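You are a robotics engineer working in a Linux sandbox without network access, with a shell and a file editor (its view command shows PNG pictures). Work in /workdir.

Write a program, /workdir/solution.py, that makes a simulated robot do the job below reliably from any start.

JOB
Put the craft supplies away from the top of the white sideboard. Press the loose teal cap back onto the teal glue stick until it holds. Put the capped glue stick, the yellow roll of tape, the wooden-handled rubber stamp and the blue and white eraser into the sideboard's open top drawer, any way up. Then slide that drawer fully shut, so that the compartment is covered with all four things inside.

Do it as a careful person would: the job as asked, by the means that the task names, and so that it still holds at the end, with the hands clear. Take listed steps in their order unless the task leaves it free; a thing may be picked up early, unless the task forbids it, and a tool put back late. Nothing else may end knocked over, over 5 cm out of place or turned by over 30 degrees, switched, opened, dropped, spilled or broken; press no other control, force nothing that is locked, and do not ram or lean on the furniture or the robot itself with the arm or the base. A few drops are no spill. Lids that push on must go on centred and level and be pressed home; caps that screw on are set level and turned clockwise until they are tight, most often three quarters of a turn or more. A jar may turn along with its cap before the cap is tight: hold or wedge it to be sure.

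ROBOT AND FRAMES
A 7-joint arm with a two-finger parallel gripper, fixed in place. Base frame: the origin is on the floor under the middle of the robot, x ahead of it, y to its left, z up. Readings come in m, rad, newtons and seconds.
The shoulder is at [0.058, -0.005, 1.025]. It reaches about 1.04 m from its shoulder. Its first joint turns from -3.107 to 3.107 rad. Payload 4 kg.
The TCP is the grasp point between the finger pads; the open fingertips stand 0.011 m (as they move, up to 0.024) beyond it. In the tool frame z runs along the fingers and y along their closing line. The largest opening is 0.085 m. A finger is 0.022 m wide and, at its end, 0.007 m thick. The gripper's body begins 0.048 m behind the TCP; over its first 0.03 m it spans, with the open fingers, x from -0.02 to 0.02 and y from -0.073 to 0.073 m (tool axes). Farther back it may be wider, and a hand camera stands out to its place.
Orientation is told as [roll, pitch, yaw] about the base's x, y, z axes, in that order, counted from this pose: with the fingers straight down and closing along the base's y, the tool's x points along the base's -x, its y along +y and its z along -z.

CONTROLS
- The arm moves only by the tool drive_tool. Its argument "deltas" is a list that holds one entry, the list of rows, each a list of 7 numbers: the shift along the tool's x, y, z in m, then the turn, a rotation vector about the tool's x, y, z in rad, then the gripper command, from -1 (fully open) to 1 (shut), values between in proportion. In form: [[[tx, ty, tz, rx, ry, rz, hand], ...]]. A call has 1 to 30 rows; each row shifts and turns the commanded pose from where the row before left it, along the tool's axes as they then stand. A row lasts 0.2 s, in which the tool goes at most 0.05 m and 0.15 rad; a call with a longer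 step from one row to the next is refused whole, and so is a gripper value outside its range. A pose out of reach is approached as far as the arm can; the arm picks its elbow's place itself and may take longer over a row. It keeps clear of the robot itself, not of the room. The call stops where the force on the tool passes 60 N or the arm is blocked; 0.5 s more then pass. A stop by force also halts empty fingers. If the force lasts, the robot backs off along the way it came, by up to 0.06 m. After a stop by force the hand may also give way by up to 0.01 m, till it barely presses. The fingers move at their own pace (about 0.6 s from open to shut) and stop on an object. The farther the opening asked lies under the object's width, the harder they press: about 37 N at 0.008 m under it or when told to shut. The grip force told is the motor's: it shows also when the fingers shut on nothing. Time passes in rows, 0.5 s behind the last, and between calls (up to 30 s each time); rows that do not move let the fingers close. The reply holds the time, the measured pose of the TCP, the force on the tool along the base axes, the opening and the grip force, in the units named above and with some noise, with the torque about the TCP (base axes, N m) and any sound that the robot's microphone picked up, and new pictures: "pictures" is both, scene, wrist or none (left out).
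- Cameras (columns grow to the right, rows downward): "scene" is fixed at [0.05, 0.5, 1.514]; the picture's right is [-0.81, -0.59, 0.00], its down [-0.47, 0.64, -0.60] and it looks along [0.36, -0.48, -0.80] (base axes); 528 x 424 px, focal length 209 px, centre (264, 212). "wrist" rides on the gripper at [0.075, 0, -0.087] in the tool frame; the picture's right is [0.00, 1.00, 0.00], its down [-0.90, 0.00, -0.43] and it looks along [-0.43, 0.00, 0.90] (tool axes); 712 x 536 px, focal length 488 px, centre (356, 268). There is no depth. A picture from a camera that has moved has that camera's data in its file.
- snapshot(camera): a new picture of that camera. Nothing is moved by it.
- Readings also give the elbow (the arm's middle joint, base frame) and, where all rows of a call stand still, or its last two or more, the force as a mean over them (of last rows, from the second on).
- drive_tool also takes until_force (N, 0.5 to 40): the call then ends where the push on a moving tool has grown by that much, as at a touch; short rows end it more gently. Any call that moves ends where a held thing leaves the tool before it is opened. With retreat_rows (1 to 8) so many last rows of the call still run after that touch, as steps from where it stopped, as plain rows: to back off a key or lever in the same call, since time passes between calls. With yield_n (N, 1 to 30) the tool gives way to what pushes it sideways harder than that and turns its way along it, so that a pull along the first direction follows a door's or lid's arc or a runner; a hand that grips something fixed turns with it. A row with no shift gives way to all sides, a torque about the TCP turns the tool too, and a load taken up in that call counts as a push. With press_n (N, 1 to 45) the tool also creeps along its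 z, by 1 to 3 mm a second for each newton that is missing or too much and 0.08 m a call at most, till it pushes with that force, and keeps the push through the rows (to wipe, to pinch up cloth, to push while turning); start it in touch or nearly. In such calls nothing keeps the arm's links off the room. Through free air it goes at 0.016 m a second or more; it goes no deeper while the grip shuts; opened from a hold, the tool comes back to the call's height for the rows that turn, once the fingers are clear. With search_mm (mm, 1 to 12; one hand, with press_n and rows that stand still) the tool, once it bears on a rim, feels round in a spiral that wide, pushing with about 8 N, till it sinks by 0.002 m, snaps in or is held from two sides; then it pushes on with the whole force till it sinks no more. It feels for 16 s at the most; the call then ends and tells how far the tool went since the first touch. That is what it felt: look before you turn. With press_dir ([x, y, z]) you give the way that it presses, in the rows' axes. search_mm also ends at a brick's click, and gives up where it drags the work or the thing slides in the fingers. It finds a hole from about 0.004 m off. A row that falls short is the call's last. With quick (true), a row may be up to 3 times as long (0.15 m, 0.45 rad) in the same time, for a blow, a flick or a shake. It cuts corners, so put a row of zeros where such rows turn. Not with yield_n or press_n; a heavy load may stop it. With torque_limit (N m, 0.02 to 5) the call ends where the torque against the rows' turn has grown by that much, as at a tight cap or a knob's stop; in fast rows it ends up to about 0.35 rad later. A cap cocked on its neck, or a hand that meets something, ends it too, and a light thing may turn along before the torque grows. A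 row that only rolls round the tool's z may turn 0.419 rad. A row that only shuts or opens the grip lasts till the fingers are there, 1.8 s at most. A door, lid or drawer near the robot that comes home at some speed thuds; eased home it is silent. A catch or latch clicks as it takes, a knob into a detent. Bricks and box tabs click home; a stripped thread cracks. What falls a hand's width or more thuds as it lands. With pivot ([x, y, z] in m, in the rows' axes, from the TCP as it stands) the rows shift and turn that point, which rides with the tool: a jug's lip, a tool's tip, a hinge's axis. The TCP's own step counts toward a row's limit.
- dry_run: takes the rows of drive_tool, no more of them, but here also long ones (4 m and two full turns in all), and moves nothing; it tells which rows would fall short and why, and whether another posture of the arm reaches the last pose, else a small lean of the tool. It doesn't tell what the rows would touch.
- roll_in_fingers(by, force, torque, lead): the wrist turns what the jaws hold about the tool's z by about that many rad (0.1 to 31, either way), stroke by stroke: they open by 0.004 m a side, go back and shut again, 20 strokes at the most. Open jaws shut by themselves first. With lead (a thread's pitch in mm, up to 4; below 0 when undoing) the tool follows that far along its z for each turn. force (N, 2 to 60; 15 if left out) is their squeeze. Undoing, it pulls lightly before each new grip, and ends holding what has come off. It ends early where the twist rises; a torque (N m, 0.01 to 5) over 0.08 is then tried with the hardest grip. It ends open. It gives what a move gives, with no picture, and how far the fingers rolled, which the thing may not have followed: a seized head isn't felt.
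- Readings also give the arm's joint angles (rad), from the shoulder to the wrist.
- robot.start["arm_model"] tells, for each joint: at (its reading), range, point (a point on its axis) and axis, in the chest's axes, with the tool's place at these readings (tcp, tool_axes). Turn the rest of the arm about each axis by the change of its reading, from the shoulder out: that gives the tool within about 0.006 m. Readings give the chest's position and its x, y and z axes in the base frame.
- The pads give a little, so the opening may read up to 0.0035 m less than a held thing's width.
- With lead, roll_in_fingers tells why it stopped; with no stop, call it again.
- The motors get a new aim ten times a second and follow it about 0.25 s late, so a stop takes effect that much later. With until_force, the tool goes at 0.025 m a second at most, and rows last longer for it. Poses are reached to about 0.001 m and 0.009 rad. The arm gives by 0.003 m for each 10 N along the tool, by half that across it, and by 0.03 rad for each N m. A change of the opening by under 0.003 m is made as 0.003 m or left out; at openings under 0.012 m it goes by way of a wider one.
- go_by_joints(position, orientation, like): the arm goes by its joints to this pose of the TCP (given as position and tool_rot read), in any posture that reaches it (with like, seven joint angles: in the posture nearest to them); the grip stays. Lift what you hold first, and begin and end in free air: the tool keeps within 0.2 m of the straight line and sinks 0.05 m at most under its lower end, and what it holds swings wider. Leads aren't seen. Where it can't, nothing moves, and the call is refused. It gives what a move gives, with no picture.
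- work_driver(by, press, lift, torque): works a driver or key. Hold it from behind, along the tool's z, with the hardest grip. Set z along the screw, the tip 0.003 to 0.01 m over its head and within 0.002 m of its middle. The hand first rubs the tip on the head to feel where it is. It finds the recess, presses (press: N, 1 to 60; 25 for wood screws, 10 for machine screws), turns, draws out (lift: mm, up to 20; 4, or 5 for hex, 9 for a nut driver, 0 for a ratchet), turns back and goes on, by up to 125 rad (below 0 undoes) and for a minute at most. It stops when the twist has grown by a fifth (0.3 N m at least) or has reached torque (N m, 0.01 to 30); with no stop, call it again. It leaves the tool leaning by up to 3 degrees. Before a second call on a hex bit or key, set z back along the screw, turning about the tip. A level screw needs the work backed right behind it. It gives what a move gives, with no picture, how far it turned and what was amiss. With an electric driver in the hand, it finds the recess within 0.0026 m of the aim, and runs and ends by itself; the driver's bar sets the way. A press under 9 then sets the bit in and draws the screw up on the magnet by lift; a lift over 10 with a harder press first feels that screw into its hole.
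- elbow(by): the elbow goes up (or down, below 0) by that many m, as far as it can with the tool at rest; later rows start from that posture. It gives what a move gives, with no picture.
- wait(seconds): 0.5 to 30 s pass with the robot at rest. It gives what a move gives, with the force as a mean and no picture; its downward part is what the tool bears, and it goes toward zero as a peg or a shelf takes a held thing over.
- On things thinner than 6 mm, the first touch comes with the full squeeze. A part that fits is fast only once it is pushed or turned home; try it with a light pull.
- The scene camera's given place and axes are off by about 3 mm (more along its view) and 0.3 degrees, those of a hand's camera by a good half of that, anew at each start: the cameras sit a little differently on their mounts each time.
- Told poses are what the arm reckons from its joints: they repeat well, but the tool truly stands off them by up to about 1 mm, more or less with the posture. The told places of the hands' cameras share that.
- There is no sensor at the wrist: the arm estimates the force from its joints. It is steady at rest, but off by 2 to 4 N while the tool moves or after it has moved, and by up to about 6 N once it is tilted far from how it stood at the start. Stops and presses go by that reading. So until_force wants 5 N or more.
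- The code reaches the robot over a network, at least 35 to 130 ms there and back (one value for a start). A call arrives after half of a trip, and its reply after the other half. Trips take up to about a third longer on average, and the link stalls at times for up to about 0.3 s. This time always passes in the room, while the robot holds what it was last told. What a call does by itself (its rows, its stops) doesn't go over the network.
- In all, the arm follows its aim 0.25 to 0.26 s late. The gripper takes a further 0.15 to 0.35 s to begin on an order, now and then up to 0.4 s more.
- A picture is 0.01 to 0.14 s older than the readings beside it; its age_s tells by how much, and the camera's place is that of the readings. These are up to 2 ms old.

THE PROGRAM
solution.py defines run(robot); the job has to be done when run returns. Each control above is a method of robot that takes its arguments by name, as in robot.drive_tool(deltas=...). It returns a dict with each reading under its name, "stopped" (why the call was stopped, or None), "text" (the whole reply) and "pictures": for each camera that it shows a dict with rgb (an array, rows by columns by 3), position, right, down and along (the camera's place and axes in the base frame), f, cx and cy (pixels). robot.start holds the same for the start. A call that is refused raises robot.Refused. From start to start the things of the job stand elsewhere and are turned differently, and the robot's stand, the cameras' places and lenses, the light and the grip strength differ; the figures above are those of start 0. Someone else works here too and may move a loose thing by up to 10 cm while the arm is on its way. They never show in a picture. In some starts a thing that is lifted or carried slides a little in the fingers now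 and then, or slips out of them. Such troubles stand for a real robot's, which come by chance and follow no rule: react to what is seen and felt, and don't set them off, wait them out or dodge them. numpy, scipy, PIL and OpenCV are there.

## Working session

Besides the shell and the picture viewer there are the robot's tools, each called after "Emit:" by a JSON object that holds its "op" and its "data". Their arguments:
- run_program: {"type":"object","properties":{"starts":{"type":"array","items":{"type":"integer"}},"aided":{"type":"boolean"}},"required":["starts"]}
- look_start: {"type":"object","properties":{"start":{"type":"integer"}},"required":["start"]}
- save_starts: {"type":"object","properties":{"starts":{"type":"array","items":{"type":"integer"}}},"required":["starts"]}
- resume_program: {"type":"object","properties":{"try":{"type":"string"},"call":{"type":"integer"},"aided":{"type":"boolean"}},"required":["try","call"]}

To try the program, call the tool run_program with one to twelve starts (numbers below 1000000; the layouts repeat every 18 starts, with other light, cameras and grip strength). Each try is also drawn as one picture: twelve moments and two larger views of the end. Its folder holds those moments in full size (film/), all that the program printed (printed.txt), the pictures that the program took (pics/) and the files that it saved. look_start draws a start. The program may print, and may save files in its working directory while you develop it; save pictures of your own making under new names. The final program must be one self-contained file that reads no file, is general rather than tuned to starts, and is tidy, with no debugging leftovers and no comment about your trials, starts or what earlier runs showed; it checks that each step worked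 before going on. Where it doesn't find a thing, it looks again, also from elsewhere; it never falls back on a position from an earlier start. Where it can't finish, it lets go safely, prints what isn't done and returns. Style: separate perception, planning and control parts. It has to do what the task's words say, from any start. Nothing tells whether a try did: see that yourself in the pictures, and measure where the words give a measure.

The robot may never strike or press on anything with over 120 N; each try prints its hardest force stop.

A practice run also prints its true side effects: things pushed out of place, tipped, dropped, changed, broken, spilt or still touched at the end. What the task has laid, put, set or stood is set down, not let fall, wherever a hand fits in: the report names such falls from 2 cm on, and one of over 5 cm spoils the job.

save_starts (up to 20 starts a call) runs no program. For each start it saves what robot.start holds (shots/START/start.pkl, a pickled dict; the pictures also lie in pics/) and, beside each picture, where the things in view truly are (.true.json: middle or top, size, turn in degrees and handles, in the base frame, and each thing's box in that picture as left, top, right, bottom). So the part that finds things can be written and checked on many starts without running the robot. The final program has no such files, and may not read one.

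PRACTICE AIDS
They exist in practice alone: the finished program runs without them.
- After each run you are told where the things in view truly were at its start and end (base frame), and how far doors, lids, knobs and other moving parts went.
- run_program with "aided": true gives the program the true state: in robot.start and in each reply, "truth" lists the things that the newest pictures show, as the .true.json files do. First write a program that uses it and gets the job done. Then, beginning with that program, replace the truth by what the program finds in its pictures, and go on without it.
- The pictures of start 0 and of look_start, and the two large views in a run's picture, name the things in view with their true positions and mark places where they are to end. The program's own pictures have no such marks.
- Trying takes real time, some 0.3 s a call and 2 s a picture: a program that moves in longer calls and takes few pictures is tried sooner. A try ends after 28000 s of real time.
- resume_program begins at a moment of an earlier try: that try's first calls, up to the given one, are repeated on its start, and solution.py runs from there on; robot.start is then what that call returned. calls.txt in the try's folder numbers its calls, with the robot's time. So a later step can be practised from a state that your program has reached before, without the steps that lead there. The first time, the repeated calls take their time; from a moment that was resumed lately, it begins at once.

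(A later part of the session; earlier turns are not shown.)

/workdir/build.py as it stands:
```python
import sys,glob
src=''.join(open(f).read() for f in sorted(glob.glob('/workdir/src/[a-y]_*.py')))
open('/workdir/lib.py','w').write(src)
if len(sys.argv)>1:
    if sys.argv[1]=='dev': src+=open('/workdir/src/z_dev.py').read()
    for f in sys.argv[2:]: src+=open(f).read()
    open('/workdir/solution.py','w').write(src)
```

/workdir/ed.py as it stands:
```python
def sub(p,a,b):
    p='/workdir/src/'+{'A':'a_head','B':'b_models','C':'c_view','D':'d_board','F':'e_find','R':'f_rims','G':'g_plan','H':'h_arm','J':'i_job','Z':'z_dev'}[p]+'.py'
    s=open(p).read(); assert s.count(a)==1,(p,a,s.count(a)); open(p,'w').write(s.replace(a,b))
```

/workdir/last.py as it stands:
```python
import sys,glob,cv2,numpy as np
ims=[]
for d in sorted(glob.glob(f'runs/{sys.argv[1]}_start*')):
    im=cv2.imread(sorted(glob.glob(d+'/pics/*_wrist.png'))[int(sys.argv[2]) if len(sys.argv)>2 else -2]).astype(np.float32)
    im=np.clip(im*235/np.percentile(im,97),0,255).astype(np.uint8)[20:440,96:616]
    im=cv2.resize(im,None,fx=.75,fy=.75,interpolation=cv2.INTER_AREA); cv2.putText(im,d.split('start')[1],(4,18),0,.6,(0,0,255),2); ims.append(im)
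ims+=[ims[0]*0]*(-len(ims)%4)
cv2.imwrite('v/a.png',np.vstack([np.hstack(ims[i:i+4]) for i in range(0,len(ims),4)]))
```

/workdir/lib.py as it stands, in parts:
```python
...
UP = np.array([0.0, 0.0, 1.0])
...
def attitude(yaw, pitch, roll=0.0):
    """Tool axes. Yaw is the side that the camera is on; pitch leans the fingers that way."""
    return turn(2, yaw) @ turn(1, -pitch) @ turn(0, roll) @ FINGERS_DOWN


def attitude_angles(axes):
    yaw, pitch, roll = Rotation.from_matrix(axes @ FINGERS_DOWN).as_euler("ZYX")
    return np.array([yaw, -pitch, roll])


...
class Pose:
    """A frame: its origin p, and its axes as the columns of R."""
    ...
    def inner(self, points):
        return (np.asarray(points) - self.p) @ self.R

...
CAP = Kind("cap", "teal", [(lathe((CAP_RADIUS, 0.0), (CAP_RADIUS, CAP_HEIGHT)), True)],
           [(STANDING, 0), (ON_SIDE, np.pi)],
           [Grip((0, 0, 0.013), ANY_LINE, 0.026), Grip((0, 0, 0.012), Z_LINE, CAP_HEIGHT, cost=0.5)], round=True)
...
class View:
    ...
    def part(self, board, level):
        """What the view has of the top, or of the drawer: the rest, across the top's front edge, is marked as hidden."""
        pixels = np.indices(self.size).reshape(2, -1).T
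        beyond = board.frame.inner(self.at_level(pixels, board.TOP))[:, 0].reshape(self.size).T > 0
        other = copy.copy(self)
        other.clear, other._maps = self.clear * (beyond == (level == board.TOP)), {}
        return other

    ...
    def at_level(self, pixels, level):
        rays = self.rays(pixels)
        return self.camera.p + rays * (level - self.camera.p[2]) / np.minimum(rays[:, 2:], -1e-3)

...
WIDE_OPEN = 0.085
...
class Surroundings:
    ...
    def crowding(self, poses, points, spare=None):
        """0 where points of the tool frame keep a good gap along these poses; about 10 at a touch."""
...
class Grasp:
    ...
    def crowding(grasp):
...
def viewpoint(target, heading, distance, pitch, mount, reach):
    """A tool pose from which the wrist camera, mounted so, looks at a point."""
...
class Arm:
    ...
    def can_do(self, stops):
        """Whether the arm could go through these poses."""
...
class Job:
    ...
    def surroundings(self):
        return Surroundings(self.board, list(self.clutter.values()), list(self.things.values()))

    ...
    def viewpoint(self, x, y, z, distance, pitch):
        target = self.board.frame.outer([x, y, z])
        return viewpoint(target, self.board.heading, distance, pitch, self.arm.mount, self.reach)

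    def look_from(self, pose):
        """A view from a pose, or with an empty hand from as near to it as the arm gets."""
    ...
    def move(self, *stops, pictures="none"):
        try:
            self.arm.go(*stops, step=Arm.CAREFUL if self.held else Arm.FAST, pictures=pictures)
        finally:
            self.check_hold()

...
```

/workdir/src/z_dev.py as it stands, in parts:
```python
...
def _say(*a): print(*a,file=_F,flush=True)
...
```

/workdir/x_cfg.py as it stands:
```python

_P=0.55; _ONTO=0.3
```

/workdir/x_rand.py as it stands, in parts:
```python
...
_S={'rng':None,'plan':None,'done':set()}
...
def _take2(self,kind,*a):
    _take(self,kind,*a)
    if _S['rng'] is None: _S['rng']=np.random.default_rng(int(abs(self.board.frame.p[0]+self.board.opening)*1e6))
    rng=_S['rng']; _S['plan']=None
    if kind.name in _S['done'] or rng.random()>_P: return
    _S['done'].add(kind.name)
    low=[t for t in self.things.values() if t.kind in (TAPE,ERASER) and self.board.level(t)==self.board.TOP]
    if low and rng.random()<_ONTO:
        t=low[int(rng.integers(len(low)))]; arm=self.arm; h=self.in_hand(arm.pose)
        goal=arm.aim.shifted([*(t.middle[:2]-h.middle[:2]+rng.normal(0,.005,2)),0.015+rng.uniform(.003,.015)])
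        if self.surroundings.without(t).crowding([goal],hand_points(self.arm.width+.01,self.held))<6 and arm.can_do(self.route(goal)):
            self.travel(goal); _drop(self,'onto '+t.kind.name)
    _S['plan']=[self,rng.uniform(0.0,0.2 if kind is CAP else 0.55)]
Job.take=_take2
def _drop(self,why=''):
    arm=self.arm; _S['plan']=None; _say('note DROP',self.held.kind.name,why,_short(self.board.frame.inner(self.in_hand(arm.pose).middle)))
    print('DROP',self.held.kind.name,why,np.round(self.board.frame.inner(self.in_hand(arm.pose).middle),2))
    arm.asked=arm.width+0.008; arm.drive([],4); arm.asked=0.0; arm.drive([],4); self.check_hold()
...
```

Emit:
{"op": "run_program", "data": {"starts": [0,1,2,3,4,5,6,7,8], "aided": true}}

```text
start 0: the program ran to its end; ended at 610 s after 217 calls; force stops 0; side effects: stamp was dropped, not set down; washi was dropped, not set down; washi tape roll was let fall 5 cm into its place; picture: runs/055_start0/film.png
truly, at the start (base frame, m): glue stick middle [0.823, 0.212, 0.842], turned 88.0 degrees; washi tape roll middle [0.767, 0.284, 0.807], turned -105.0 degrees; top sideboard drawer inside top [0.58, 0.27, 0.576], turned -90.0 degrees; rubber stamp middle [0.798, 0.094, 0.839], turned 67.0 degrees; eraser middle [0.921, -0.029, 0.806], turned 137.0 degrees; top sideboard drawer middle [0.518, 0.27, 0.628], slid to 0.28 (shut 0.0, open 0.348); sponge middle [0.728, -0.11, 0.816]
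truly, at the end (base frame, m): top sideboard drawer middle [0.798, 0.27, 0.628], slid to -0.0 (shut 0.0, open 0.348); kitchen scale middle [0.798, 0.497, 0.809], turned -90.0 degrees; measuring jug middle [0.968, 0.287, 0.872], turned -60.0 degrees; art brush middle [0.972, 0.101, 0.924], turned 94.0 degrees
truly, parts that move: top sideboard drawer slides from 0 (shut) to 348 (open) mm: 280 at the start, -0 to 280 on the way, -0 at the end; kitchen scale tare button slides from 0 (shut) to 2 (open) mm: -0 at the start, -0 to -0 on the way, -0 at the end; water mister trigger turns from 0 (shut) to 20 (open) degrees: -0 at the start, -0 to -0 on the way, -0 at the end; Advent journal cover turns from 0 (shut) to 175 (open) degrees: -0 at the start, -0 to -0 on the way, -0 at the end; middle sideboard drawer slides from 0 (shut) to 348 (open) mm: 0 at the start, 0 to 0 on the way, 0 at the end; book press platen slides from 0 (shut) to 56 (open) mm: 0 at the start, 0 to 0 on the way, 0 at the end; left sideboard door turns from 0 (shut) to 108 (open) degrees: 0 at the start, 0 to 0 on the way, 0 at the end
DROP cap  [ 0.11 -0.06  0.82]
Trying again: the cap has shifted in the fingers.
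DROP tape  [-0.1   0.07  0.65]
Trying again: the tape slipped out of the fingers.
DROP stamp  [ 0.   -0.14  0.85]
Trying again: the stamp slipped out of the fingers.
The stamp shows neither in the drawer nor on the top.
All done.

start 1: the program ran to its end; ended at 497 s after 207 calls; force stops 0; side effects: eraser was dropped, not set down; eraser was let fall 23 cm into its place; picture: runs/055_start1/film.png
truly, at the start (base frame, m): glue stick middle [0.349, 0.629, 0.842], turned -129.0 degrees; washi tape roll middle [0.436, 0.687, 0.807], turned -28.0 degrees; top sideboard drawer inside top [0.219, 0.601, 0.576], turned -45.0 degrees; rubber stamp middle [0.475, 0.604, 0.839], turned -125.0 degrees; eraser middle [0.599, 0.667, 0.806], turned -18.0 degrees; top sideboard drawer middle [0.176, 0.557, 0.628], slid to 0.28 (shut 0.0, open 0.348)
truly, at the end (base frame, m): top sideboard drawer middle [0.374, 0.755, 0.628], slid to -0.0 (shut 0.0, open 0.348); sponge middle [0.593, 0.437, 0.816]; kitchen scale middle [0.252, 0.876, 0.809], turned -45.0 degrees; measuring jug middle [0.521, 0.848, 0.872], turned -15.0 degrees; tall glass middle [0.677, 0.718, 0.875], turned 45.0 degrees
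truly, parts that move: top sideboard drawer slides from 0 (shut) to 348 (open) mm: 280 at the start, -0 to 280 on the way, -0 at the end; kitchen scale tare button slides from 0 (shut) to 2 (open) mm: -0 at the start, -0 to -0 on the way, -0 at the end; Advent journal cover turns from 0 (shut) to 175 (open) degrees: -0 at the start, -0 to -0 on the way, -0 at the end; middle sideboard drawer slides from 0 (shut) to 348 (open) mm: 0 at the start, 0 to 0 on the way, 0 at the end; book press platen slides from 0 (shut) to 56 (open) mm: 0 at the start, 0 to 0 on the way, 0 at the end
DROP cap  [ 0.04 -0.13  0.86]
Trying again: the cap slipped out of the fingers.
Trying again: the tape slipped out of the fingers.
Trying again: the fingers did not close on the tape as they should.
Trying again: the tape slipped out of the fingers.
Trying again: the stamp is out of reach.
DROP eraser  [-0.    0.05  0.82]
Trying again: the eraser slipped out of the fingers.
All done.

start 2: the program ran to its end; ended at 416 s after 179 calls; force stops 0; side effects: eraser was dropped, not set down; stamp was dropped, not set down; washi was dropped, not set down; washi tape roll was let fall 22 cm into its place; rubber stamp was let fall 23 cm into its place; eraser was let fall 20 cm into its place; picture: runs/055_start2/film.png
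truly, at the start (base frame, m): glue stick middle [0.686, 0.237, 0.842], turned -101.0 degrees; washi tape roll middle [0.897, 0.041, 0.807], turned -6.0 degrees; top sideboard drawer inside top [0.58, 0.27, 0.576], turned -90.0 degrees; rubber stamp middle [0.81, -0.151, 0.839], turned 100.0 degrees; eraser middle [0.722, 0.092, 0.806], turned 46.0 degrees; top sideboard drawer middle [0.518, 0.27, 0.628], slid to 0.28 (shut 0.0, open 0.348); glue stick cap middle [0.73, 0.157, 0.812], turned 0.0 degrees
truly, at the end (base frame, m): top sideboard drawer middle [0.798, 0.27, 0.628], slid to -0.0 (shut 0.0, open 0.348); kitchen scale tare button middle [0.712, 0.392, 0.819], slid to -0.0 (shut 0.0, open 0.002); kitchen scale middle [0.798, 0.447, 0.809], turned -90.0 degrees; measuring jug middle [0.968, 0.237, 0.872], turned -60.0 degrees
truly, parts that move: top sideboard drawer slides from 0 (shut) to 348 (open) mm: 280 at the start, -0 to 280 on the way, -0 at the end; kitchen scale tare button slides from 0 (shut) to 2 (open) mm: -0 at the start, -0 to -0 on the way, -0 at the end; water mister trigger turns from 0 (shut) to 20 (open) degrees: -0 at the start, -0 to -0 on the way, -0 at the end; book press platen slides from 0 (shut) to 56 (open) mm: 0 at the start, 0 to 0 on the way, 0 at the end; Advent journal cover turns from 0 (shut) to 175 (open) degrees: -0 at the start, -0 to -0 on the way, -0 at the end; middle sideboard drawer slides from 0 (shut) to 348 (open) mm: 0 at the start, 0 to 0 on the way, 0 at the end; left sideboard door turns from 0 (shut) to 108 (open) degrees: 0 at the start, 0 to 0 on the way, 0 at the end
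DROP cap  [ 0.02 -0.08  0.87]
Trying again: the cap slipped out of the fingers.
DROP tape  [-0.08  0.1   0.8 ]
Trying again: the tape slipped out of the fingers.
DROP stamp  [-0.1  -0.1   0.89]
Trying again: the stamp slipped out of the fingers.
DROP eraser  [-0.15  0.05  0.79]
Trying again: the eraser slipped out of the fingers.
All done.

start 3: the program ran to its end; ended at 546 s after 206 calls; force stops 0; side effects: stamp was dropped, not set down; picture: runs/055_start3/film.png
truly, at the start (base frame, m): glue stick middle [0.63, 0.351, 0.842], turned -23.0 degrees; washi tape roll middle [0.77, 0.376, 0.807], turned -82.0 degrees; top sideboard drawer inside top [0.53, 0.42, 0.576], turned -90.0 degrees; rubber stamp middle [0.694, 0.161, 0.839], turned -135.0 degrees; eraser middle [0.893, 0.21, 0.806], turned 80.0 degrees; top sideboard drawer middle [0.468, 0.42, 0.628], slid to 0.28 (shut 0.0, open 0.348)
truly, at the end (base frame, m): top sideboard drawer middle [0.748, 0.42, 0.628], slid to -0.0 (shut 0.0, open 0.348); kitchen scale middle [0.777, 0.69, 0.809], turned -90.0 degrees; measuring jug middle [0.946, 0.48, 0.872], turned -60.0 degrees; art brush middle [0.951, 0.293, 0.924], turned 94.0 degrees
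truly, parts that move: top sideboard drawer slides from 0 (shut) to 348 (open) mm: 280 at the start, -0 to 280 on the way, -0 at the end; kitchen scale tare button slides from 0 (shut) to 2 (open) mm: -0 at the start, -0 to -0 on the way, -0 at the end; water mister trigger turns from 0 (shut) to 20 (open) degrees: -0 at the start, -0 to -0 on the way, -0 at the end; Advent journal cover turns from 0 (shut) to 175 (open) degrees: -0 at the start, -0 to -0 on the way, -0 at the end; middle sideboard drawer slides from 0 (shut) to 348 (open) mm: 0 at the start, 0 to 0 on the way, 0 at the end; left sideboard door turns from 0 (shut) to 108 (open) degrees: 0 at the start, 0 to 0 on the way, 0 at the end
DROP tape  [-0.05  0.05  0.82]
Trying again: the tape slipped out of the fingers.
DROP stamp  [-0.09 -0.03  0.85]
Trying again: the stamp slipped out of the fingers.
The stamp shows neither in the drawer nor on the top.
Not done: the stamp is not in the drawer.

start 4: the program ran to its end; ended at 375 s after 162 calls; force stops 0; side effects: stamp was dropped, not set down; rubber stamp was let fall 19 cm into its place; picture: runs/055_start4/film.png
truly, at the start (base frame, m): glue stick middle [0.769, -0.139, 0.842], turned -13.0 degrees; washi tape roll middle [0.676, -0.243, 0.807], turned 78.0 degrees; top sideboard drawer inside top [0.601, -0.148, 0.576], turned -135.0 degrees; rubber stamp middle [0.583, -0.355, 0.839], turned -110.0 degrees; eraser middle [0.611, -0.536, 0.806], turned 173.0 degrees; top sideboard drawer middle [0.557, -0.105, 0.628], slid to 0.28 (shut 0.0, open 0.348); sponge middle [0.437, -0.522, 0.816]; glue stick cap middle [0.723, -0.298, 0.812], turned -45.0 degrees
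truly, at the end (base frame, m): top sideboard drawer middle [0.756, -0.303, 0.628], slid to -0.0 (shut 0.0, open 0.348); kitchen scale middle [0.976, -0.141, 0.809], turned -135.0 degrees; sponge middle [0.437, -0.522, 0.816]; measuring jug middle [0.948, -0.41, 0.872], turned -105.0 degrees
truly, parts that move: top sideboard drawer slides from 0 (shut) to 348 (open) mm: 280 at the start, -0 to 280 on the way, -0 at the end; kitchen scale tare button slides from 0 (shut) to 2 (open) mm: -0 at the start, -0 to -0 on the way, -0 at the end; Advent journal cover turns from 0 (shut) to 175 (open) degrees: -0 at the start, -0 to -0 on the way, -0 at the end
DROP cap  [0.06 0.07 0.83]
Trying again: the cap has shifted in the fingers.
DROP tape onto eraser [ 0.22 -0.27  0.83]
Trying again: the tape slipped out of the fingers.
DROP stamp  [-0.11  0.08  0.85]
Trying again: the stamp slipped out of the fingers.
All done.

start 5: the program ran to its end; ended at 889 s after 347 calls; force stops 0; side effects: none; picture: runs/055_start5/film.png
truly, at the start (base frame, m): glue stick middle [0.382, 0.624, 0.842], turned 138.0 degrees; washi tape roll middle [0.434, 0.604, 0.807], turned -31.0 degrees; top sideboard drawer inside top [0.219, 0.53, 0.576], turned -45.0 degrees; rubber stamp middle [0.477, 0.472, 0.839], turned -92.0 degrees; top sideboard drawer middle [0.176, 0.487, 0.628], slid to 0.28 (shut 0.0, open 0.348)
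truly, at the end (base frame, m): top sideboard drawer middle [0.374, 0.685, 0.628], slid to -0.0 (shut 0.0, open 0.348); kitchen scale tare button middle [0.211, 0.725, 0.819], slid to -0.0 (shut 0.0, open 0.002); kitchen scale middle [0.233, 0.825, 0.809], turned -45.0 degrees; measuring jug middle [0.501, 0.8, 0.872], turned -17.0 degrees; sponge middle [0.593, 0.366, 0.816]
truly, parts that move: top sideboard drawer slides from 0 (shut) to 348 (open) mm: 280 at the start, -0 to 280 on the way, -0 at the end; kitchen scale tare button slides from 0 (shut) to 2 (open) mm: -0 at the start, -0 to -0 on the way, -0 at the end; Advent journal cover turns from 0 (shut) to 175 (open) degrees: -0 at the start, -0 to -0 on the way, -0 at the end; book press platen slides from 0 (shut) to 56 (open) mm: 0 at the start, 0 to 0 on the way, 0 at the end; middle sideboard drawer slides from 0 (shut) to 348 (open) mm: 0 at the start, 0 to 0 on the way, 0 at the end; left sideboard door turns from 0 (shut) to 108 (open) degrees: 0 at the start, 0 to 0 on the way, 0 at the end
DROP cap onto eraser [ 0.22 -0.05  0.83]
Trying again: the cap slipped out of the fingers.
DROP tape onto eraser [ 0.21 -0.06  0.84]
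Trying again: the tape slipped out of the fingers.
Trying again: the tape slipped out of the fingers.
Trying again: the stamp slipped out of the fingers.
DROP stamp  [ 0.05 -0.1   0.83]
DROP eraser  [ 0.14 -0.04  0.82]
Trying again: the eraser slipped out of the fingers.
Trying again: the eraser slipped out of the fingers.
Trying again: the fingers did not close on the eraser as they should.
All done.

start 6: the program ran to its end; ended at 401 s after 153 calls; force stops 0; side effects: none; picture: runs/055_start6/film.png
truly, at the start (base frame, m): glue stick middle [0.401, 0.614, 0.842], turned 151.0 degrees; top sideboard drawer inside top [0.219, 0.53, 0.576], turned -45.0 degrees; rubber stamp middle [0.581, 0.494, 0.839], turned -38.0 degrees; eraser middle [0.689, 0.291, 0.806], turned 13.0 degrees; top sideboard drawer middle [0.176, 0.487, 0.628], slid to 0.28 (shut 0.0, open 0.348)
truly, at the end (base frame, m): top sideboard drawer middle [0.374, 0.685, 0.628], slid to -0.0 (shut 0.0, open 0.348); kitchen scale tare button middle [0.254, 0.682, 0.819], slid to -0.0 (shut 0.0, open 0.002); kitchen scale middle [0.276, 0.782, 0.809], turned -45.0 degrees; measuring jug middle [0.544, 0.754, 0.872], turned -15.0 degrees; sponge middle [0.593, 0.366, 0.816]
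truly, parts that move: top sideboard drawer slides from 0 (shut) to 348 (open) mm: 280 at the start, -0 to 280 on the way, -0 at the end; kitchen scale tare button slides from 0 (shut) to 2 (open) mm: -0 at the start, -0 to -0 on the way, -0 at the end; book press platen slides from 0 (shut) to 56 (open) mm: 0 at the start, 0 to 0 on the way, 0 at the end; Advent journal cover turns from 0 (shut) to 175 (open) degrees: -0 at the start, -0 to -0 on the way, -0 at the end; middle sideboard drawer slides from 0 (shut) to 348 (open) mm: 0 at the start, 0 to 0 on the way, 0 at the end; right sideboard door turns from 0 (shut) to 108 (open) degrees: 0 at the start, 0 to 0 on the way, 0 at the end
DROP cap  [ 0.1  -0.06  0.91]
Trying again: the cap slipped out of the fingers.
DROP stamp  [ 0.06 -0.18  0.85]
DROP eraser  [ 0.05 -0.24  0.88]
Trying again: the eraser slipped out of the fingers.
All done.

start 7: the program ran to its end; ended at 412 s after 187 calls; force stops 0; side effects: eraser was dropped, not set down; eraser was let fall 22 cm into its place; picture: runs/055_start7/film.png
truly, at the start (base frame, m): glue stick middle [0.443, 0.526, 0.842], turned 44.0 degrees; washi tape roll middle [0.53, 0.638, 0.807], turned 44.0 degrees; top sideboard drawer inside top [0.431, 0.389, 0.576], turned -45.0 degrees; rubber stamp middle [0.841, 0.319, 0.839], turned 99.0 degrees; eraser middle [0.563, 0.373, 0.806], turned 60.0 degrees; top sideboard drawer middle [0.388, 0.345, 0.628], slid to 0.28 (shut 0.0, open 0.348)
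truly, at the end (base frame, m): top sideboard drawer middle [0.586, 0.543, 0.628], slid to -0.0 (shut 0.0, open 0.348); kitchen scale tare button middle [0.414, 0.676, 0.819], slid to -0.0 (shut 0.0, open 0.002); kitchen scale middle [0.436, 0.776, 0.809], turned -45.0 degrees
truly, parts that move: top sideboard drawer slides from 0 (shut) to 348 (open) mm: 280 at the start, -0 to 280 on the way, -0 at the end; kitchen scale tare button slides from 0 (shut) to 2 (open) mm: -0 at the start, -0 to -0 on the way, -0 at the end; Advent journal cover turns from 0 (shut) to 175 (open) degrees: -0 at the start, -0 to -0 on the way, -0 at the end; middle sideboard drawer slides from 0 (shut) to 348 (open) mm: 0 at the start, 0 to 0 on the way, 0 at the end; book press crank turns from 0 (shut) to 2520 (open) degrees: 0.1 at the start, 0.1 to 0.1 on the way, 0.1 at the end; book press platen slides from 0 (shut) to 56 (open) mm: 0 at the start, 0 to 0 on the way, 0 at the end
Trying again: the tape slipped out of the fingers.
DROP stamp  [ 0.15 -0.29  0.91]
Trying again: the stamp slipped out of the fingers.
DROP eraser  [-0.1  -0.02  0.82]
Trying again: the eraser slipped out of the fingers.
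Trying again: the fingers did not close on the eraser as they should.
The tape shows neither in the drawer nor on the top.
All done.

start 8: the program ran to its end; ended at 368 s after 142 calls; force stops 0; side effects: eraser was dropped, not set down; eraser was let fall 11 cm into its place; picture: runs/055_start8/film.png
truly, at the start (base frame, m): glue stick middle [0.708, 0.09, 0.842], turned -98.0 degrees; washi tape roll middle [0.838, 0.114, 0.807], turned 87.0 degrees; top sideboard drawer inside top [0.58, 0.07, 0.576], turned -90.0 degrees; rubber stamp middle [0.903, -0.07, 0.839], turned 84.0 degrees; eraser middle [0.742, -0.1, 0.806], turned 109.0 degrees; top sideboard drawer middle [0.518, 0.07, 0.628], slid to 0.28 (shut 0.0, open 0.348)
truly, at the end (base frame, m): top sideboard drawer middle [0.798, 0.07, 0.628], slid to -0.0 (shut 0.0, open 0.348); kitchen scale tare button middle [0.712, 0.369, 0.819], slid to -0.0 (shut 0.0, open 0.002); kitchen scale middle [0.798, 0.424, 0.809], turned -90.0 degrees; measuring jug middle [0.968, 0.214, 0.872], turned -60.0 degrees; art brush middle [0.972, 0.027, 0.924], turned 94.0 degrees
truly, parts that move: top sideboard drawer slides from 0 (shut) to 348 (open) mm: 280 at the start, -0 to 280 on the way, -0 at the end; kitchen scale tare button slides from 0 (shut) to 2 (open) mm: -0 at the start, -0 to -0 on the way, -0 at the end; Advent journal cover turns from 0 (shut) to 175 (open) degrees: -0 at the start, -0 to -0 on the way, -0 at the end; water mister trigger turns from 0 (shut) to 20 (open) degrees: -0 at the start, -0 to -0 on the way, -0 at the end; middle sideboard drawer slides from 0 (shut) to 348 (open) mm: 0 at the start, 0 to 0 on the way, 0 at the end; left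 sideboard door turns from 0 (shut) to 108 (open) degrees: 0 at the start, 0 to 0 on the way, 0 at the end; right sideboard door turns from 0 (shut) to 108 (open) degrees: 0 at the start, 0 to 0 on the way, 0 at the end
DROP cap  [0.04 0.05 0.9 ]
Trying again: the cap slipped out of the fingers.
DROP stamp  [ 0.13 -0.03  0.85]
DROP eraser  [-0.13 -0.13  0.69]
Trying again: the eraser slipped out of the fingers.
All done.
```

```bash
cd /workdir && cat > drops.py <<'E'
import sys,glob,re
for d in sorted(glob.glob(f'runs/{sys.argv[1]}_start*')):
    if len(sys.argv)>2 and d.split('start')[1] not in sys.argv[2:]: continue
    L=open(d+'/trace.txt').read().split('\n'); print('==',d); on=0
    for i,l in enumerate(L):
        if l.startswith('note DROP') or l.startswith('!') and not L[i-1].startswith('!'): print(l[:150]); on=1
        elif on and l.startswith(('=locate','=study','>inspect','>survey','>take','>check_d','>shut','=choose','=neighbour_in_way <')): print('   ',l[:130])
        elif on and l.startswith('=plan_grasps') and L[i-1].startswith('=locate'): print('   ',l[:90])
        elif on and l.startswith('>set_down'): on=0
E
python drops.py 055 0 1 2 3 4 7 8; python last.py 055
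```

```text
== runs/055_start0
note DROP cap  [0.1064, -0.0579, 0.8238]
!measure_fit Trouble the cap has shifted in the fingers
note DROP tape  [-0.1033, 0.0746, 0.6549]
!set_down Trouble the tape slipped out of the fingers
    >inspect_drawer _ 0
    =locate <tape [0.5344, 0.3468, 0.5835] up1.00 L0.73>
    =plan_grasps [<grasp <[0.5314, 0.3443, 0.6032] [0.7, 0.25, 0.0]> 0.041 0.067 cr0.0> <grasp
    =locate <tape [0.5344, 0.3468, 0.5835] up1.00 L0.73>
    =plan_grasps [<grasp <[0.5314, 0.3443, 0.6032] [0.7, 0.25, 0.0]> 0.041 0.067 cr0.0> <grasp
    >take _ tape _
    =locate <tape [0.5344, 0.3468, 0.5835] up1.00 L0.73>
    =choose_grasp <grasp <[0.5314, 0.3443, 0.6032] [0.7, 0.25, 0.0]> 0.041 0.067 cr0.0>
    =choose_grasp <grasp <[0.5314, 0.3431, 0.6032] [0.7, 0.25, 0.0]> 0.041 0.067 cr0.0>
note DROP stamp  [0.0016, -0.1424, 0.8536]
!set_down Trouble the stamp slipped out of the fingers
    >survey _ 0
    >inspect_drawer _ 0
    >survey _ 0.12
    >survey _ -0.1
    >inspect_drawer _ 0.07
    >inspect_drawer _ -0.07
    =locate <stamp [0.7136, 0.2266, 0.5913] up0.05 L0.65>
    =plan_grasps []
    =locate <eraser [0.9222, -0.0293, 0.806] up1.00 L0.69>
    =locate <eraser [0.9222, -0.0293, 0.806] up1.00 L0.69>
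    =plan_grasps [<grasp <[0.9159, -0.0234, 0.8258] [-0.75, 0.95, -0.0]> 0.022 0.036 cr1.6> <g
    >take _ eraser _
    =locate <eraser [0.9222, -0.0293, 0.806] up1.00 L0.69>
    =choose_grasp <grasp <[0.9159, -0.0234, 0.8258] [-0.75, 0.95, -0.0]> 0.022 0.036 cr1.6>
    =choose_grasp <grasp <[0.9169, -0.0243, 0.8258] [-0.75, 0.95, -0.0]> 0.022 0.036 cr1.8>
!locate Missing the stamp was not found
    >shut_drawer _
== runs/055_start1
note DROP cap  [0.0415, -0.1281, 0.8629]
!measure_fit Trouble the cap slipped out of the fingers
    >survey _ 0
    =study <cap [0.3783, 0.5814, 0.812] up1.00 L0.86>
    =locate <cap [0.3783, 0.5814, 0.812] up1.00 L0.86>
    =locate <open glue stick [0.3493, 0.6297, 0.8418] up1.00 L0.77>
    =locate <cap [0.3783, 0.5814, 0.812] up1.00 L0.86>
    =plan_grasps [<grasp <[0.3773, 0.5757, 0.8289] [1.4, 0.35, 0.0]> 0.026 0.052 cr0.0> <grasp
    >take _ cap _
    =locate <cap [0.3783, 0.5814, 0.812] up1.00 L0.86>
    =choose_grasp <grasp <[0.3773, 0.5757, 0.8289] [1.4, 0.35, 0.0]> 0.026 0.052 cr0.0>
    =choose_grasp <grasp <[0.3774, 0.5755, 0.8289] [1.4, 0.35, 0.0]> 0.026 0.052 cr0.0>
    =locate <open glue stick [0.3493, 0.6297, 0.8418] up1.00 L0.77>
!set_down Trouble the tape slipped out of the fingers
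    >survey _ 0
    =study <tape [0.3168, 0.6868, 0.8075] up1.00 L0.80>
    =locate <tape [0.3168, 0.6868, 0.8075] up1.00 L0.80>
    =locate <tape [0.3168, 0.6868, 0.8075] up1.00 L0.80>
    =plan_grasps [<grasp <[0.3148, 0.6834, 0.8272] [1.05, 0.25, 0.0]> 0.041 0.067 cr0.0> <gras
    >take _ tape _
    =locate <tape [0.3168, 0.6868, 0.8075] up1.00 L0.80>
    =choose_grasp <grasp <[0.3148, 0.6834, 0.8272] [1.05, 0.25, 0.0]> 0.041 0.067 cr0.0>
    =choose_grasp <grasp <[0.3147, 0.6836, 0.8272] [1.05, 0.25, 0.0]> 0.041 0.067 cr0.0>
!take Trouble the fingers did not close on the tape as they should
    >survey _ 0
    =study <tape [0.3306, 0.6296, 0.8075] up1.00 L0.80>
    =locate <tape [0.3306, 0.6296, 0.8075] up1.00 L0.80>
    =locate <tape [0.3306, 0.6296, 0.8075] up1.00 L0.80>
    =plan_grasps [<grasp <[0.3293, 0.6259, 0.8272] [1.22, 0.25, 0.0]> 0.041 0.067 cr0.0> <gras
    >take _ tape _
    =locate <tape [0.3306, 0.6296, 0.8075] up1.00 L0.80>
    =choose_grasp <grasp <[0.3293, 0.6259, 0.8272] [1.22, 0.25, 0.0]> 0.041 0.067 cr0.0>
    =choose_grasp <grasp <[0.3289, 0.6255, 0.8272] [1.22, 0.25, 0.0]> 0.041 0.067 cr0.0>
!set_down Trouble the tape slipped out of the fingers
    >inspect_drawer _ 0
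    =locate <tape [0.1837, 0.6086, 0.5835] up1.00 L0.79>
    =plan_grasps [<grasp <[0.1797, 0.6086, 0.6036] [0.0, 0.35, 0.0]> 0.041 0.067 cr0.0> <grasp
    =locate <tape [0.1837, 0.6086, 0.5835] up1.00 L0.79>
    =plan_grasps [<grasp <[0.1797, 0.6086, 0.6036] [0.0, 0.35, 0.0]> 0.041 0.067 cr0.0> <grasp
    >take _ tape _
    =locate <tape [0.1837, 0.6086, 0.5835] up1.00 L0.79>
    =choose_grasp <grasp <[0.1797, 0.6086, 0.6036] [0.0, 0.35, 0.0]> 0.041 0.067 cr0.0>
    =choose_grasp <grasp <[0.1799, 0.608, 0.6036] [0.0, 0.35, 0.0]> 0.041 0.067 cr0.0>
!choose_grasp Stopped the stamp is out of reach
    >inspect_drawer _ 0
    >survey _ 0
    =study <stamp [0.4747, 0.6053, 0.839] up1.00 L0.90>
    =locate <stamp [0.4747, 0.6053, 0.839] up1.00 L0.90>
    =locate <stamp [0.4747, 0.6053, 0.839] up1.00 L0.90>
    =plan_grasps [<grasp <[0.4742, 0.6046, 0.8641] [0.97, 0.25, 0.0]> 0.032 0.058 cr0.0> <gras
    >take _ stamp _
    =locate <stamp [0.4747, 0.6053, 0.839] up1.00 L0.90>
    =choose_grasp <grasp <[0.4742, 0.6046, 0.8641] [0.97, 0.25, 0.0]> 0.032 0.058 cr0.0>
    =choose_grasp <grasp <[0.4759, 0.6052, 0.8641] [0.97, 0.25, 0.0]> 0.032 0.058 cr0.0>
note DROP eraser  [-0.0012, 0.0455, 0.8202]
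!set_down Trouble the eraser slipped out of the fingers
    >inspect_drawer _ 0
    =locate <eraser [0.1839, 0.7301, 0.582] up1.00 L0.76>
    =plan_grasps []
    >check_drawer _
    >inspect_drawer _
    >shut_drawer _
== runs/055_start2
note DROP cap  [0.0205, -0.0765, 0.8656]
!measure_fit Trouble the cap slipped out of the fingers
    >survey _ 0
    =study <cap [0.6527, 0.205, 0.812] up1.00 L0.80>
    =locate <cap [0.6527, 0.205, 0.812] up1.00 L0.80>
    =locate <open glue stick [0.6837, 0.2412, 0.8418] up1.00 L0.70>
    =locate <cap [0.6527, 0.205, 0.812] up1.00 L0.80>
    =plan_grasps [<grasp <[0.6472, 0.203, 0.8289] [0.35, 0.35, 0.0]> 0.026 0.052 cr0.0> <grasp
    >take _ cap _
    =locate <cap [0.6527, 0.205, 0.812] up1.00 L0.80>
    =choose_grasp <grasp <[0.6472, 0.203, 0.8289] [0.35, 0.35, 0.0]> 0.026 0.052 cr0.0>
    =choose_grasp <grasp <[0.6487, 0.201, 0.8289] [0.35, 0.35, 0.0]> 0.026 0.052 cr0.0>
    =locate <open glue stick [0.6837, 0.2412, 0.8418] up1.00 L0.70>
note DROP tape  [-0.076, 0.1005, 0.7986]
!set_down Trouble the tape slipped out of the fingers
    >inspect_drawer _ 0
    =locate <tape [0.5563, 0.3817, 0.5835] up1.00 L0.75>
    =plan_grasps [<grasp <[0.5533, 0.3791, 0.6036] [0.7, 0.35, -0.0]> 0.041 0.067 cr0.0> <gras
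    =locate <tape [0.5563, 0.3817, 0.5835] up1.00 L0.75>
    =plan_grasps [<grasp <[0.5533, 0.3791, 0.6036] [0.7, 0.35, -0.0]> 0.041 0.067 cr0.0> <gras
    >take _ tape _
    =locate <tape [0.5563, 0.3817, 0.5835] up1.00 L0.75>
    =choose_grasp <grasp <[0.5533, 0.3791, 0.6036] [0.7, 0.35, -0.0]> 0.041 0.067 cr0.0>
    =choose_grasp <grasp <[0.5531, 0.3766, 0.6036] [0.7, 0.35, -0.0]> 0.041 0.067 cr0.0>
note DROP stamp  [-0.1008, -0.1017, 0.8915]
!set_down Trouble the stamp slipped out of the fingers
    >inspect_drawer _ 0
    =locate <stamp [0.5319, 0.182, 0.615] up1.00 L0.86>
    =plan_grasps [<grasp <[0.531, 0.1814, 0.64] [0.59, 0.35, 0.0]> 0.032 0.058 cr0.0> <grasp <
    =locate <stamp [0.5319, 0.182, 0.615] up1.00 L0.86>
    =plan_grasps [<grasp <[0.531, 0.1814, 0.64] [0.59, 0.35, 0.0]> 0.032 0.058 cr0.0> <grasp <
    >take _ stamp _
    =locate <stamp [0.5319, 0.182, 0.615] up1.00 L0.86>
    =choose_grasp <grasp <[0.531, 0.1814, 0.64] [0.59, 0.35, 0.0]> 0.032 0.058 cr0.0>
    =choose_grasp <grasp <[0.5321, 0.177, 0.64] [0.57, 0.35, 0.0]> 0.032 0.058 cr0.0>
note DROP eraser  [-0.152, 0.0502, 0.7876]
!set_down Trouble the eraser slipped out of the fingers
    >inspect_drawer _ 0
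    =locate <eraser [0.4857, 0.3345, 0.582] up1.00 L0.68>
    =plan_grasps [<grasp <[0.484, 0.3334, 0.6033] [0.6, -0.05, 0.0]> 0.022 0.048 cr1.1> <grasp
    =locate <eraser [0.4857, 0.3345, 0.582] up1.00 L0.68>
    =plan_grasps [<grasp <[0.484, 0.3334, 0.6033] [0.6, -0.05, 0.0]> 0.022 0.048 cr1.1> <grasp
    >take _ eraser _
    =locate <eraser [0.4857, 0.3345, 0.582] up1.00 L0.68>
    =choose_grasp <grasp <[0.484, 0.3334, 0.6033] [0.6, -0.05, 0.0]> 0.022 0.048 cr1.1>
    =choose_grasp <grasp <[0.4823, 0.3291, 0.6033] [0.59, -0.05, -0.0]> 0.022 0.048 cr1.4>
== runs/055_start3
note DROP tape  [-0.0458, 0.0507, 0.8198]
!set_down Trouble the tape slipped out of the fingers
    >inspect_drawer _ 0
    =locate <tape [0.5411, 0.4686, 0.5835] up1.00 L0.72>
    =plan_grasps [<grasp <[0.5369, 0.4686, 0.6038] [0.0, 0.45, 0.0]> 0.041 0.067 cr0.3> <grasp
    =locate <tape [0.5411, 0.4686, 0.5835] up1.00 L0.72>
    =plan_grasps [<grasp <[0.5369, 0.4686, 0.6038] [0.0, 0.45, 0.0]> 0.041 0.067 cr0.3> <grasp
    >take _ tape _
    =locate <tape [0.5411, 0.4686, 0.5835] up1.00 L0.72>
    =choose_grasp <grasp <[0.5369, 0.4686, 0.6038] [0.0, 0.45, 0.0]> 0.041 0.067 cr0.3>
    =choose_grasp <grasp <[0.5371, 0.4688, 0.6038] [0.0, 0.45, 0.0]> 0.041 0.067 cr0.3>
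note DROP stamp  [-0.0906, -0.0336, 0.8518]
!set_down Trouble the stamp slipped out of the fingers
    >inspect_drawer _ 0
    >survey _ 0
    >survey _ 0.12
    >survey _ -0.1
    >inspect_drawer _ 0.07
    >inspect_drawer _ -0.07
!locate Missing the stamp was not found
    =locate <eraser [0.8934, 0.2113, 0.806] up1.00 L0.68>
    =locate <eraser [0.8934, 0.2113, 0.806] up1.00 L0.68>
    =plan_grasps [<grasp <[0.8887, 0.212, 0.8239] [-0.15, 0.75, 0.0]> 0.062 0.085 cr0.0> <gras
    >take _ eraser _
    =locate <eraser [0.8934, 0.2113, 0.806] up1.00 L0.68>
    =choose_grasp <grasp <[0.8887, 0.212, 0.8239] [-0.15, 0.75, 0.0]> 0.062 0.085 cr0.0>
    =choose_grasp <grasp <[0.8873, 0.2087, 0.8239] [-0.18, 0.75, 0.0]> 0.062 0.085 cr0.0>
!locate Missing the stamp was not found
    >shut_drawer _
== runs/055_start4
note DROP cap  [0.0572, 0.0678, 0.8258]
!measure_fit Trouble the cap has shifted in the fingers
note DROP tape onto eraser [0.2177, -0.2714, 0.8289]
!pick Trouble the tape slipped out of the fingers
    >survey _ 0
    =study <tape [0.5286, -0.4523, 0.8075] up1.00 L0.79>
    =locate <tape [0.5286, -0.4523, 0.8075] up1.00 L0.79>
    =locate <tape [0.5286, -0.4523, 0.8075] up1.00 L0.79>
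    =plan_grasps [<grasp <[0.5286, -0.4484, 0.8272] [-1.57, 0.25, -0.0]> 0.041 0.067 cr0.0> <g
    >take _ tape _
    =locate <tape [0.5286, -0.4523, 0.8075] up1.00 L0.79>
    =choose_grasp <grasp <[0.5286, -0.4484, 0.8272] [-1.57, 0.25, -0.0]> 0.041 0.067 cr0.0>
    =choose_grasp <grasp <[0.5271, -0.4468, 0.8272] [-1.57, 0.25, -0.0]> 0.041 0.067 cr0.0>
note DROP stamp  [-0.112, 0.0823, 0.8518]
!set_down Trouble the stamp slipped out of the fingers
    >inspect_drawer _ 0
    =locate <stamp [0.6203, -0.0542, 0.615] up1.00 L0.88>
    =plan_grasps [<grasp <[0.6199, -0.0544, 0.6401] [0.56, 0.15, 0.0]> 0.032 0.058 cr0.1> <gra
    =locate <stamp [0.6203, -0.0542, 0.615] up1.00 L0.88>
    =plan_grasps [<grasp <[0.6199, -0.0544, 0.6401] [0.56, 0.15, 0.0]> 0.032 0.058 cr0.1> <gra
    >take _ stamp _
    =locate <stamp [0.6203, -0.0542, 0.615] up1.00 L0.88>
    =choose_grasp <grasp <[0.6199, -0.0544, 0.6401] [0.56, 0.15, 0.0]> 0.032 0.058 cr0.1>
    =choose_grasp <grasp <[0.6225, -0.0519, 0.6401] [0.56, 0.15, 0.0]> 0.032 0.058 cr0.0>
== runs/055_start7
!set_down Trouble the tape slipped out of the fingers
    >inspect_drawer _ 0
    =locate <tape [0.4275, 0.3631, 0.5835] up1.00 L0.74>
    =plan_grasps [<grasp <[0.425, 0.3601, 0.6036] [0.87, 0.35, -0.0]> 0.041 0.067 cr0.0> <gras
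    =locate <tape [0.4275, 0.3631, 0.5835] up1.00 L0.74>
    =plan_grasps [<grasp <[0.425, 0.3601, 0.6036] [0.87, 0.35, -0.0]> 0.041 0.067 cr0.0> <gras
    >take _ tape _
    =locate <tape [0.4275, 0.3631, 0.5835] up1.00 L0.74>
    =choose_grasp <grasp <[0.425, 0.3601, 0.6036] [0.87, 0.35, -0.0]> 0.041 0.067 cr0.0>
    =choose_grasp <grasp <[0.4247, 0.3597, 0.6036] [0.87, 0.35, -0.0]> 0.041 0.067 cr0.0>
note DROP stamp  [0.1451, -0.2944, 0.9117]
!set_down Trouble the stamp slipped out of the fingers
    >survey _ 0
    =study <stamp [0.7777, 0.3297, 0.839] up1.00 L0.89>
    =locate <stamp [0.7777, 0.3297, 0.839] up1.00 L0.89>
    =locate <stamp [0.7777, 0.3297, 0.839] up1.00 L0.89>
    =plan_grasps [<grasp <[0.7766, 0.3288, 0.8639] [0.69, 0.45, 0.0]> 0.032 0.058 cr0.0> <gras
    >take _ stamp _
    =locate <stamp [0.7777, 0.3297, 0.839] up1.00 L0.89>
    =choose_grasp <grasp <[0.7766, 0.3288, 0.8639] [0.69, 0.45, 0.0]> 0.032 0.058 cr0.0>
    =choose_grasp <grasp <[0.7761, 0.3293, 0.8639] [0.69, 0.45, 0.0]> 0.032 0.058 cr0.0>
note DROP eraser  [-0.0986, -0.016, 0.8224]
!set_down Trouble the eraser slipped out of the fingers
    >inspect_drawer _ 0
    =locate <eraser [0.4113, 0.3487, 0.582] up1.00 L0.69>
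    =plan_grasps [<grasp <[0.4121, 0.3435, 0.6042] [1.72, 0.15, 0.0]> 0.022 0.048 cr0.0> <gras
    =locate <eraser [0.4113, 0.3487, 0.582] up1.00 L0.69>
    =plan_grasps [<grasp <[0.4121, 0.3435, 0.6042] [1.72, 0.15, 0.0]> 0.022 0.048 cr0.0> <gras
    >take _ eraser _
    =locate <eraser [0.4113, 0.3487, 0.582] up1.00 L0.69>
    =choose_grasp <grasp <[0.4121, 0.3435, 0.6042] [1.72, 0.15, 0.0]> 0.022 0.048 cr0.0>
    =choose_grasp <grasp <[0.4104, 0.3372, 0.6042] [1.73, 0.15, 0.0]> 0.022 0.048 cr0.1>
!take Trouble the fingers did not close on the eraser as they should
    >inspect_drawer _ 0
    =locate <eraser [0.4096, 0.3494, 0.582] up1.00 L0.66>
    >check_drawer _
    >inspect_drawer _
    >inspect_drawer _ 0
    >survey _ 0
    >survey _ 0.12
    >survey _ -0.1
    >inspect_drawer _ 0.07
    >inspect_drawer _ -0.07
!locate Missing the tape was not found
    >shut_drawer _
== runs/055_start8
note DROP cap  [0.0382, 0.0515, 0.9046]
!measure_fit Trouble the cap slipped out of the fingers
    >survey _ 0
    =study <cap [0.6793, 0.1344, 0.812] up1.00 L0.82>
    =locate <cap [0.6793, 0.1344, 0.812] up1.00 L0.82>
    =locate <open glue stick [0.7095, 0.0897, 0.8418] up1.00 L0.65>
    =locate <cap [0.6793, 0.1344, 0.812] up1.00 L0.82>
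    =plan_grasps [<grasp <[0.6739, 0.1364, 0.8289] [-0.35, 0.35, 0.0]> 0.026 0.052 cr0.0> <gra
    >take _ cap _
    =locate <cap [0.6793, 0.1344, 0.812] up1.00 L0.82>
    =choose_grasp <grasp <[0.6739, 0.1364, 0.8289] [-0.35, 0.35, 0.0]> 0.026 0.052 cr0.0>
    =choose_grasp <grasp <[0.6728, 0.1371, 0.8289] [-0.35, 0.35, 0.0]> 0.026 0.052 cr0.0>
    =locate <open glue stick [0.7095, 0.0897, 0.8418] up1.00 L0.65>
note DROP stamp  [0.1285, -0.0334, 0.8509]
    =locate <eraser [0.7426, -0.1003, 0.806] up1.00 L0.82>
    =locate <eraser [0.7426, -0.1003, 0.806] up1.00 L0.82>
    =plan_grasps [<grasp <[0.7428, -0.101, 0.8288] [-1.21, 0.25, 0.0]> 0.022 0.048 cr0.0> <gra
    >take _ eraser _
    =locate <eraser [0.7426, -0.1003, 0.806] up1.00 L0.82>
    =choose_grasp <grasp <[0.7428, -0.101, 0.8288] [-1.21, 0.25, 0.0]> 0.022 0.048 cr0.0>
    =choose_grasp <grasp <[0.742, -0.0991, 0.8288] [-1.24, 0.25, 0.0]> 0.022 0.048 cr0.0>
note DROP eraser  [-0.1278, -0.1257, 0.6948]
!set_down Trouble the eraser slipped out of the fingers
    >inspect_drawer _ 0
    =locate <eraser [0.5087, -0.0583, 0.582] up1.00 L0.80>
    =plan_grasps [<grasp <[0.5115, -0.0556, 0.6033] [0.77, -0.05, 0.0]> 0.022 0.048 cr0.8> <gr
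    =locate <eraser [0.5087, -0.0583, 0.582] up1.00 L0.80>
    =plan_grasps [<grasp <[0.5115, -0.0556, 0.6033] [0.77, -0.05, 0.0]> 0.022 0.048 cr0.8> <gr
    >take _ eraser _
    =locate <eraser [0.5087, -0.0583, 0.582] up1.00 L0.80>
    =choose_grasp <grasp <[0.5115, -0.0556, 0.6033] [0.77, -0.05, 0.0]> 0.022 0.048 cr0.8>
    =choose_grasp <grasp <[0.5147, -0.0518, 0.6033] [0.77, -0.05, 0.0]> 0.022 0.048 cr0.1>
```

View /workdir/v/a.png

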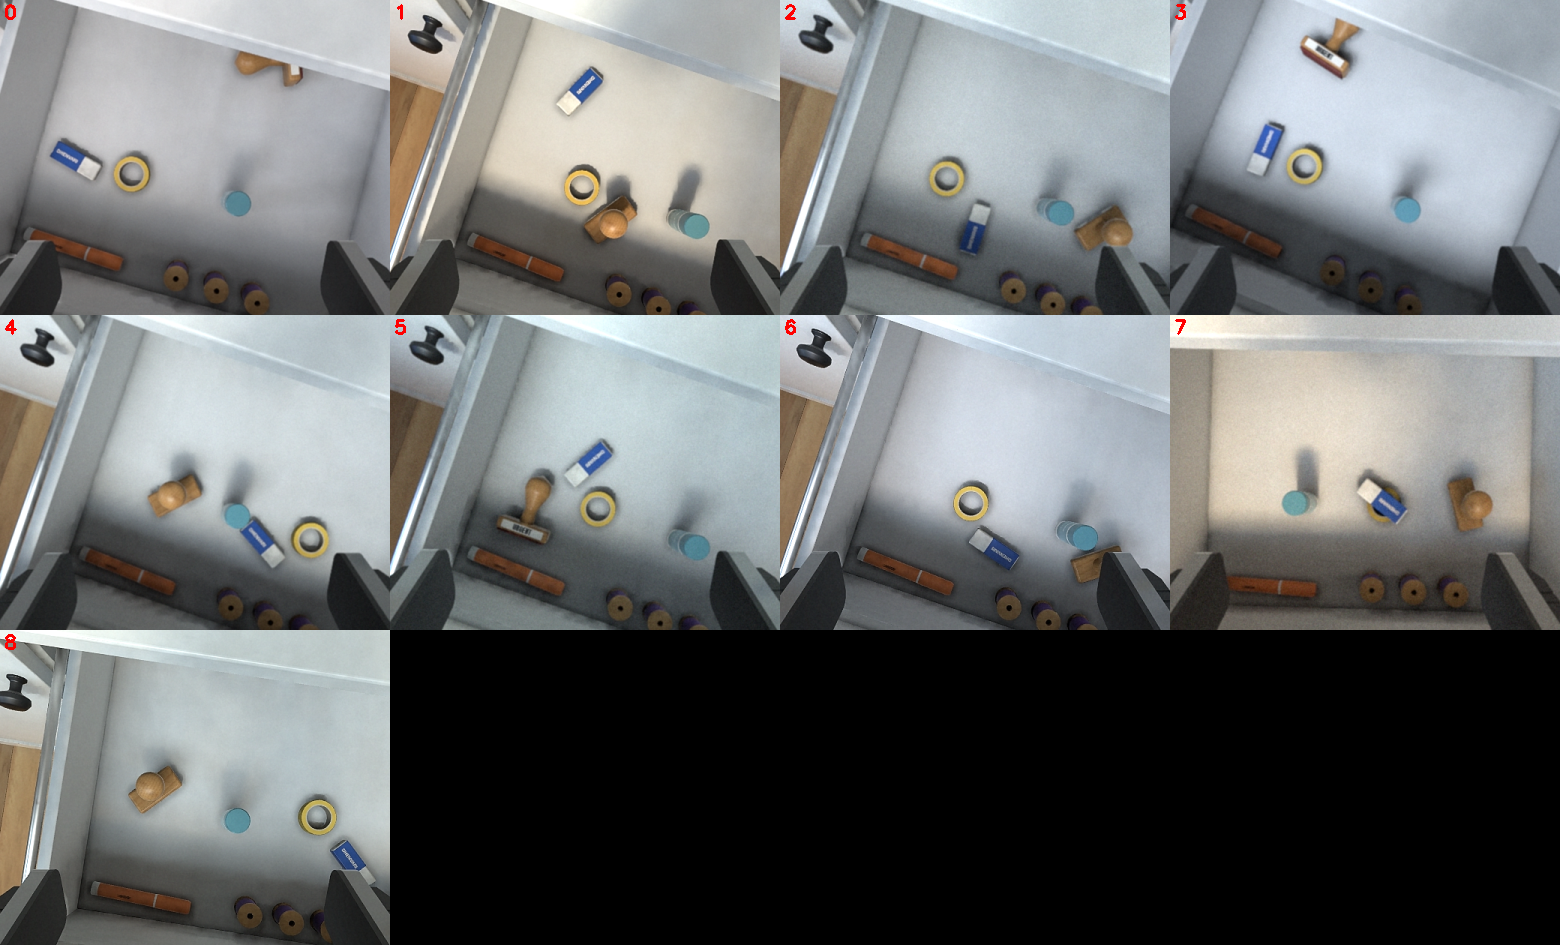

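```bash
cd /workdir && cat > e10.py <<'E'
from ed import sub
sub('C','''        """What the view has of the top, or of the drawer: the rest, across the top's front edge, is marked as hidden."""
        pixels = np.indices(self.size).reshape(2, -1).T
        beyond = board.frame.inner(self.at_level(pixels, board.TOP))[:, 0].reshape(self.size).T > 0
        other = copy.copy(self)
        other.clear, other._maps = self.clear * (beyond == (level == board.TOP)), {}
        return other
''','''        """What the view has of the top, or of the drawer: all across the top's front edge is marked as hidden."""
        of_top, pixels = level == board.TOP, np.indices(self.size).reshape(2, -1).T
        at_edge = board.frame.inner(self.at_level(pixels, board.TOP if of_top else board.PANEL_TOP))
        other = copy.copy(self)
        other.clear, other._maps = self.clear * ((at_edge[:, 0] > 0) == of_top).reshape(self.size).T, {}
        return other
''')
sub('J','''        """Looks into the drawer and notes which of the supplies are in it."""
        board = self.board
        self.arm.asked = self.arm.asked if self.held else WIDE_OPEN
        views = [self.look_from(self.viewpoint(x, y + shift, board.FLOOR, 0.46, pitch)).part(board, board.FLOOR)
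                 for x, y, pitch in ((-0.1, 0.07, 0.45), (-0.06, -0.07, 0.6))]
''','''        """Looks into the drawer and notes which of the supplies are in it. With a shift to the left,
        it also looks farther in under the top."""
        board, farther = self.board, max(shift, 0.0)
        self.arm.asked = self.arm.asked if self.held else WIDE_OPEN
        poses = [self.viewpoint(x + farther, y + shift, board.FLOOR, 0.46, pitch + 4 * farther)
                 for x, y, pitch in ((-0.1, 0.07, 0.45), (-0.06, -0.07, 0.6))]
        views = [self.look_from(pose).part(board, board.FLOOR) for pose in poses]
''')
E
python e10.py
python - <<'E'
s=open('/workdir/x_rand.py').read()
s=s.replace("if kind.name in _S['done'] or rng.random()>_P: return","if kind.name in _S['done'] or rng.random()>(1 if kind is CAP else _P): return")
s=s.replace("rng.uniform(0.0,0.2 if kind is CAP else 0.55)","rng.uniform(0.0,0.15 if kind is CAP else _FAR)")
s=s.replace("""    arm=self.arm; _S['plan']=None; _say(""","""    arm=self.arm; _S['plan']=None; rng=_S['rng']
    if not why:
        y,p,r=attitude_angles(arm.aim.R); g=Pose(arm.aim.p+rng.uniform(.015,.04)*UP,attitude(y,p+rng.uniform(-.5,.5),r+rng.uniform(-.25,.25)))
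        if self.surroundings.crowding([g],self.hand_points)<3 and arm.can_do([g]): self.move(g)
    _say(""")
s+='''
_press=Job.press_cap
def _press2(self,rim):
    r=_press(self,rim)
    if r and _S['rng'].random()<_PS: _S['plan']=[self,_S['rng'].uniform(0,.08)]
    else: _S['plan']=None
    return r
Job.press_cap=_press2
'''
open('/workdir/x_rand.py','w').write(s)
E
echo "
_P=0.35; _ONTO=0.4; _FAR=0.15; _PS=0.5" > x_cfg.py; python build.py dev x_cfg.py x_rand.py
```

```text
(no output)
```

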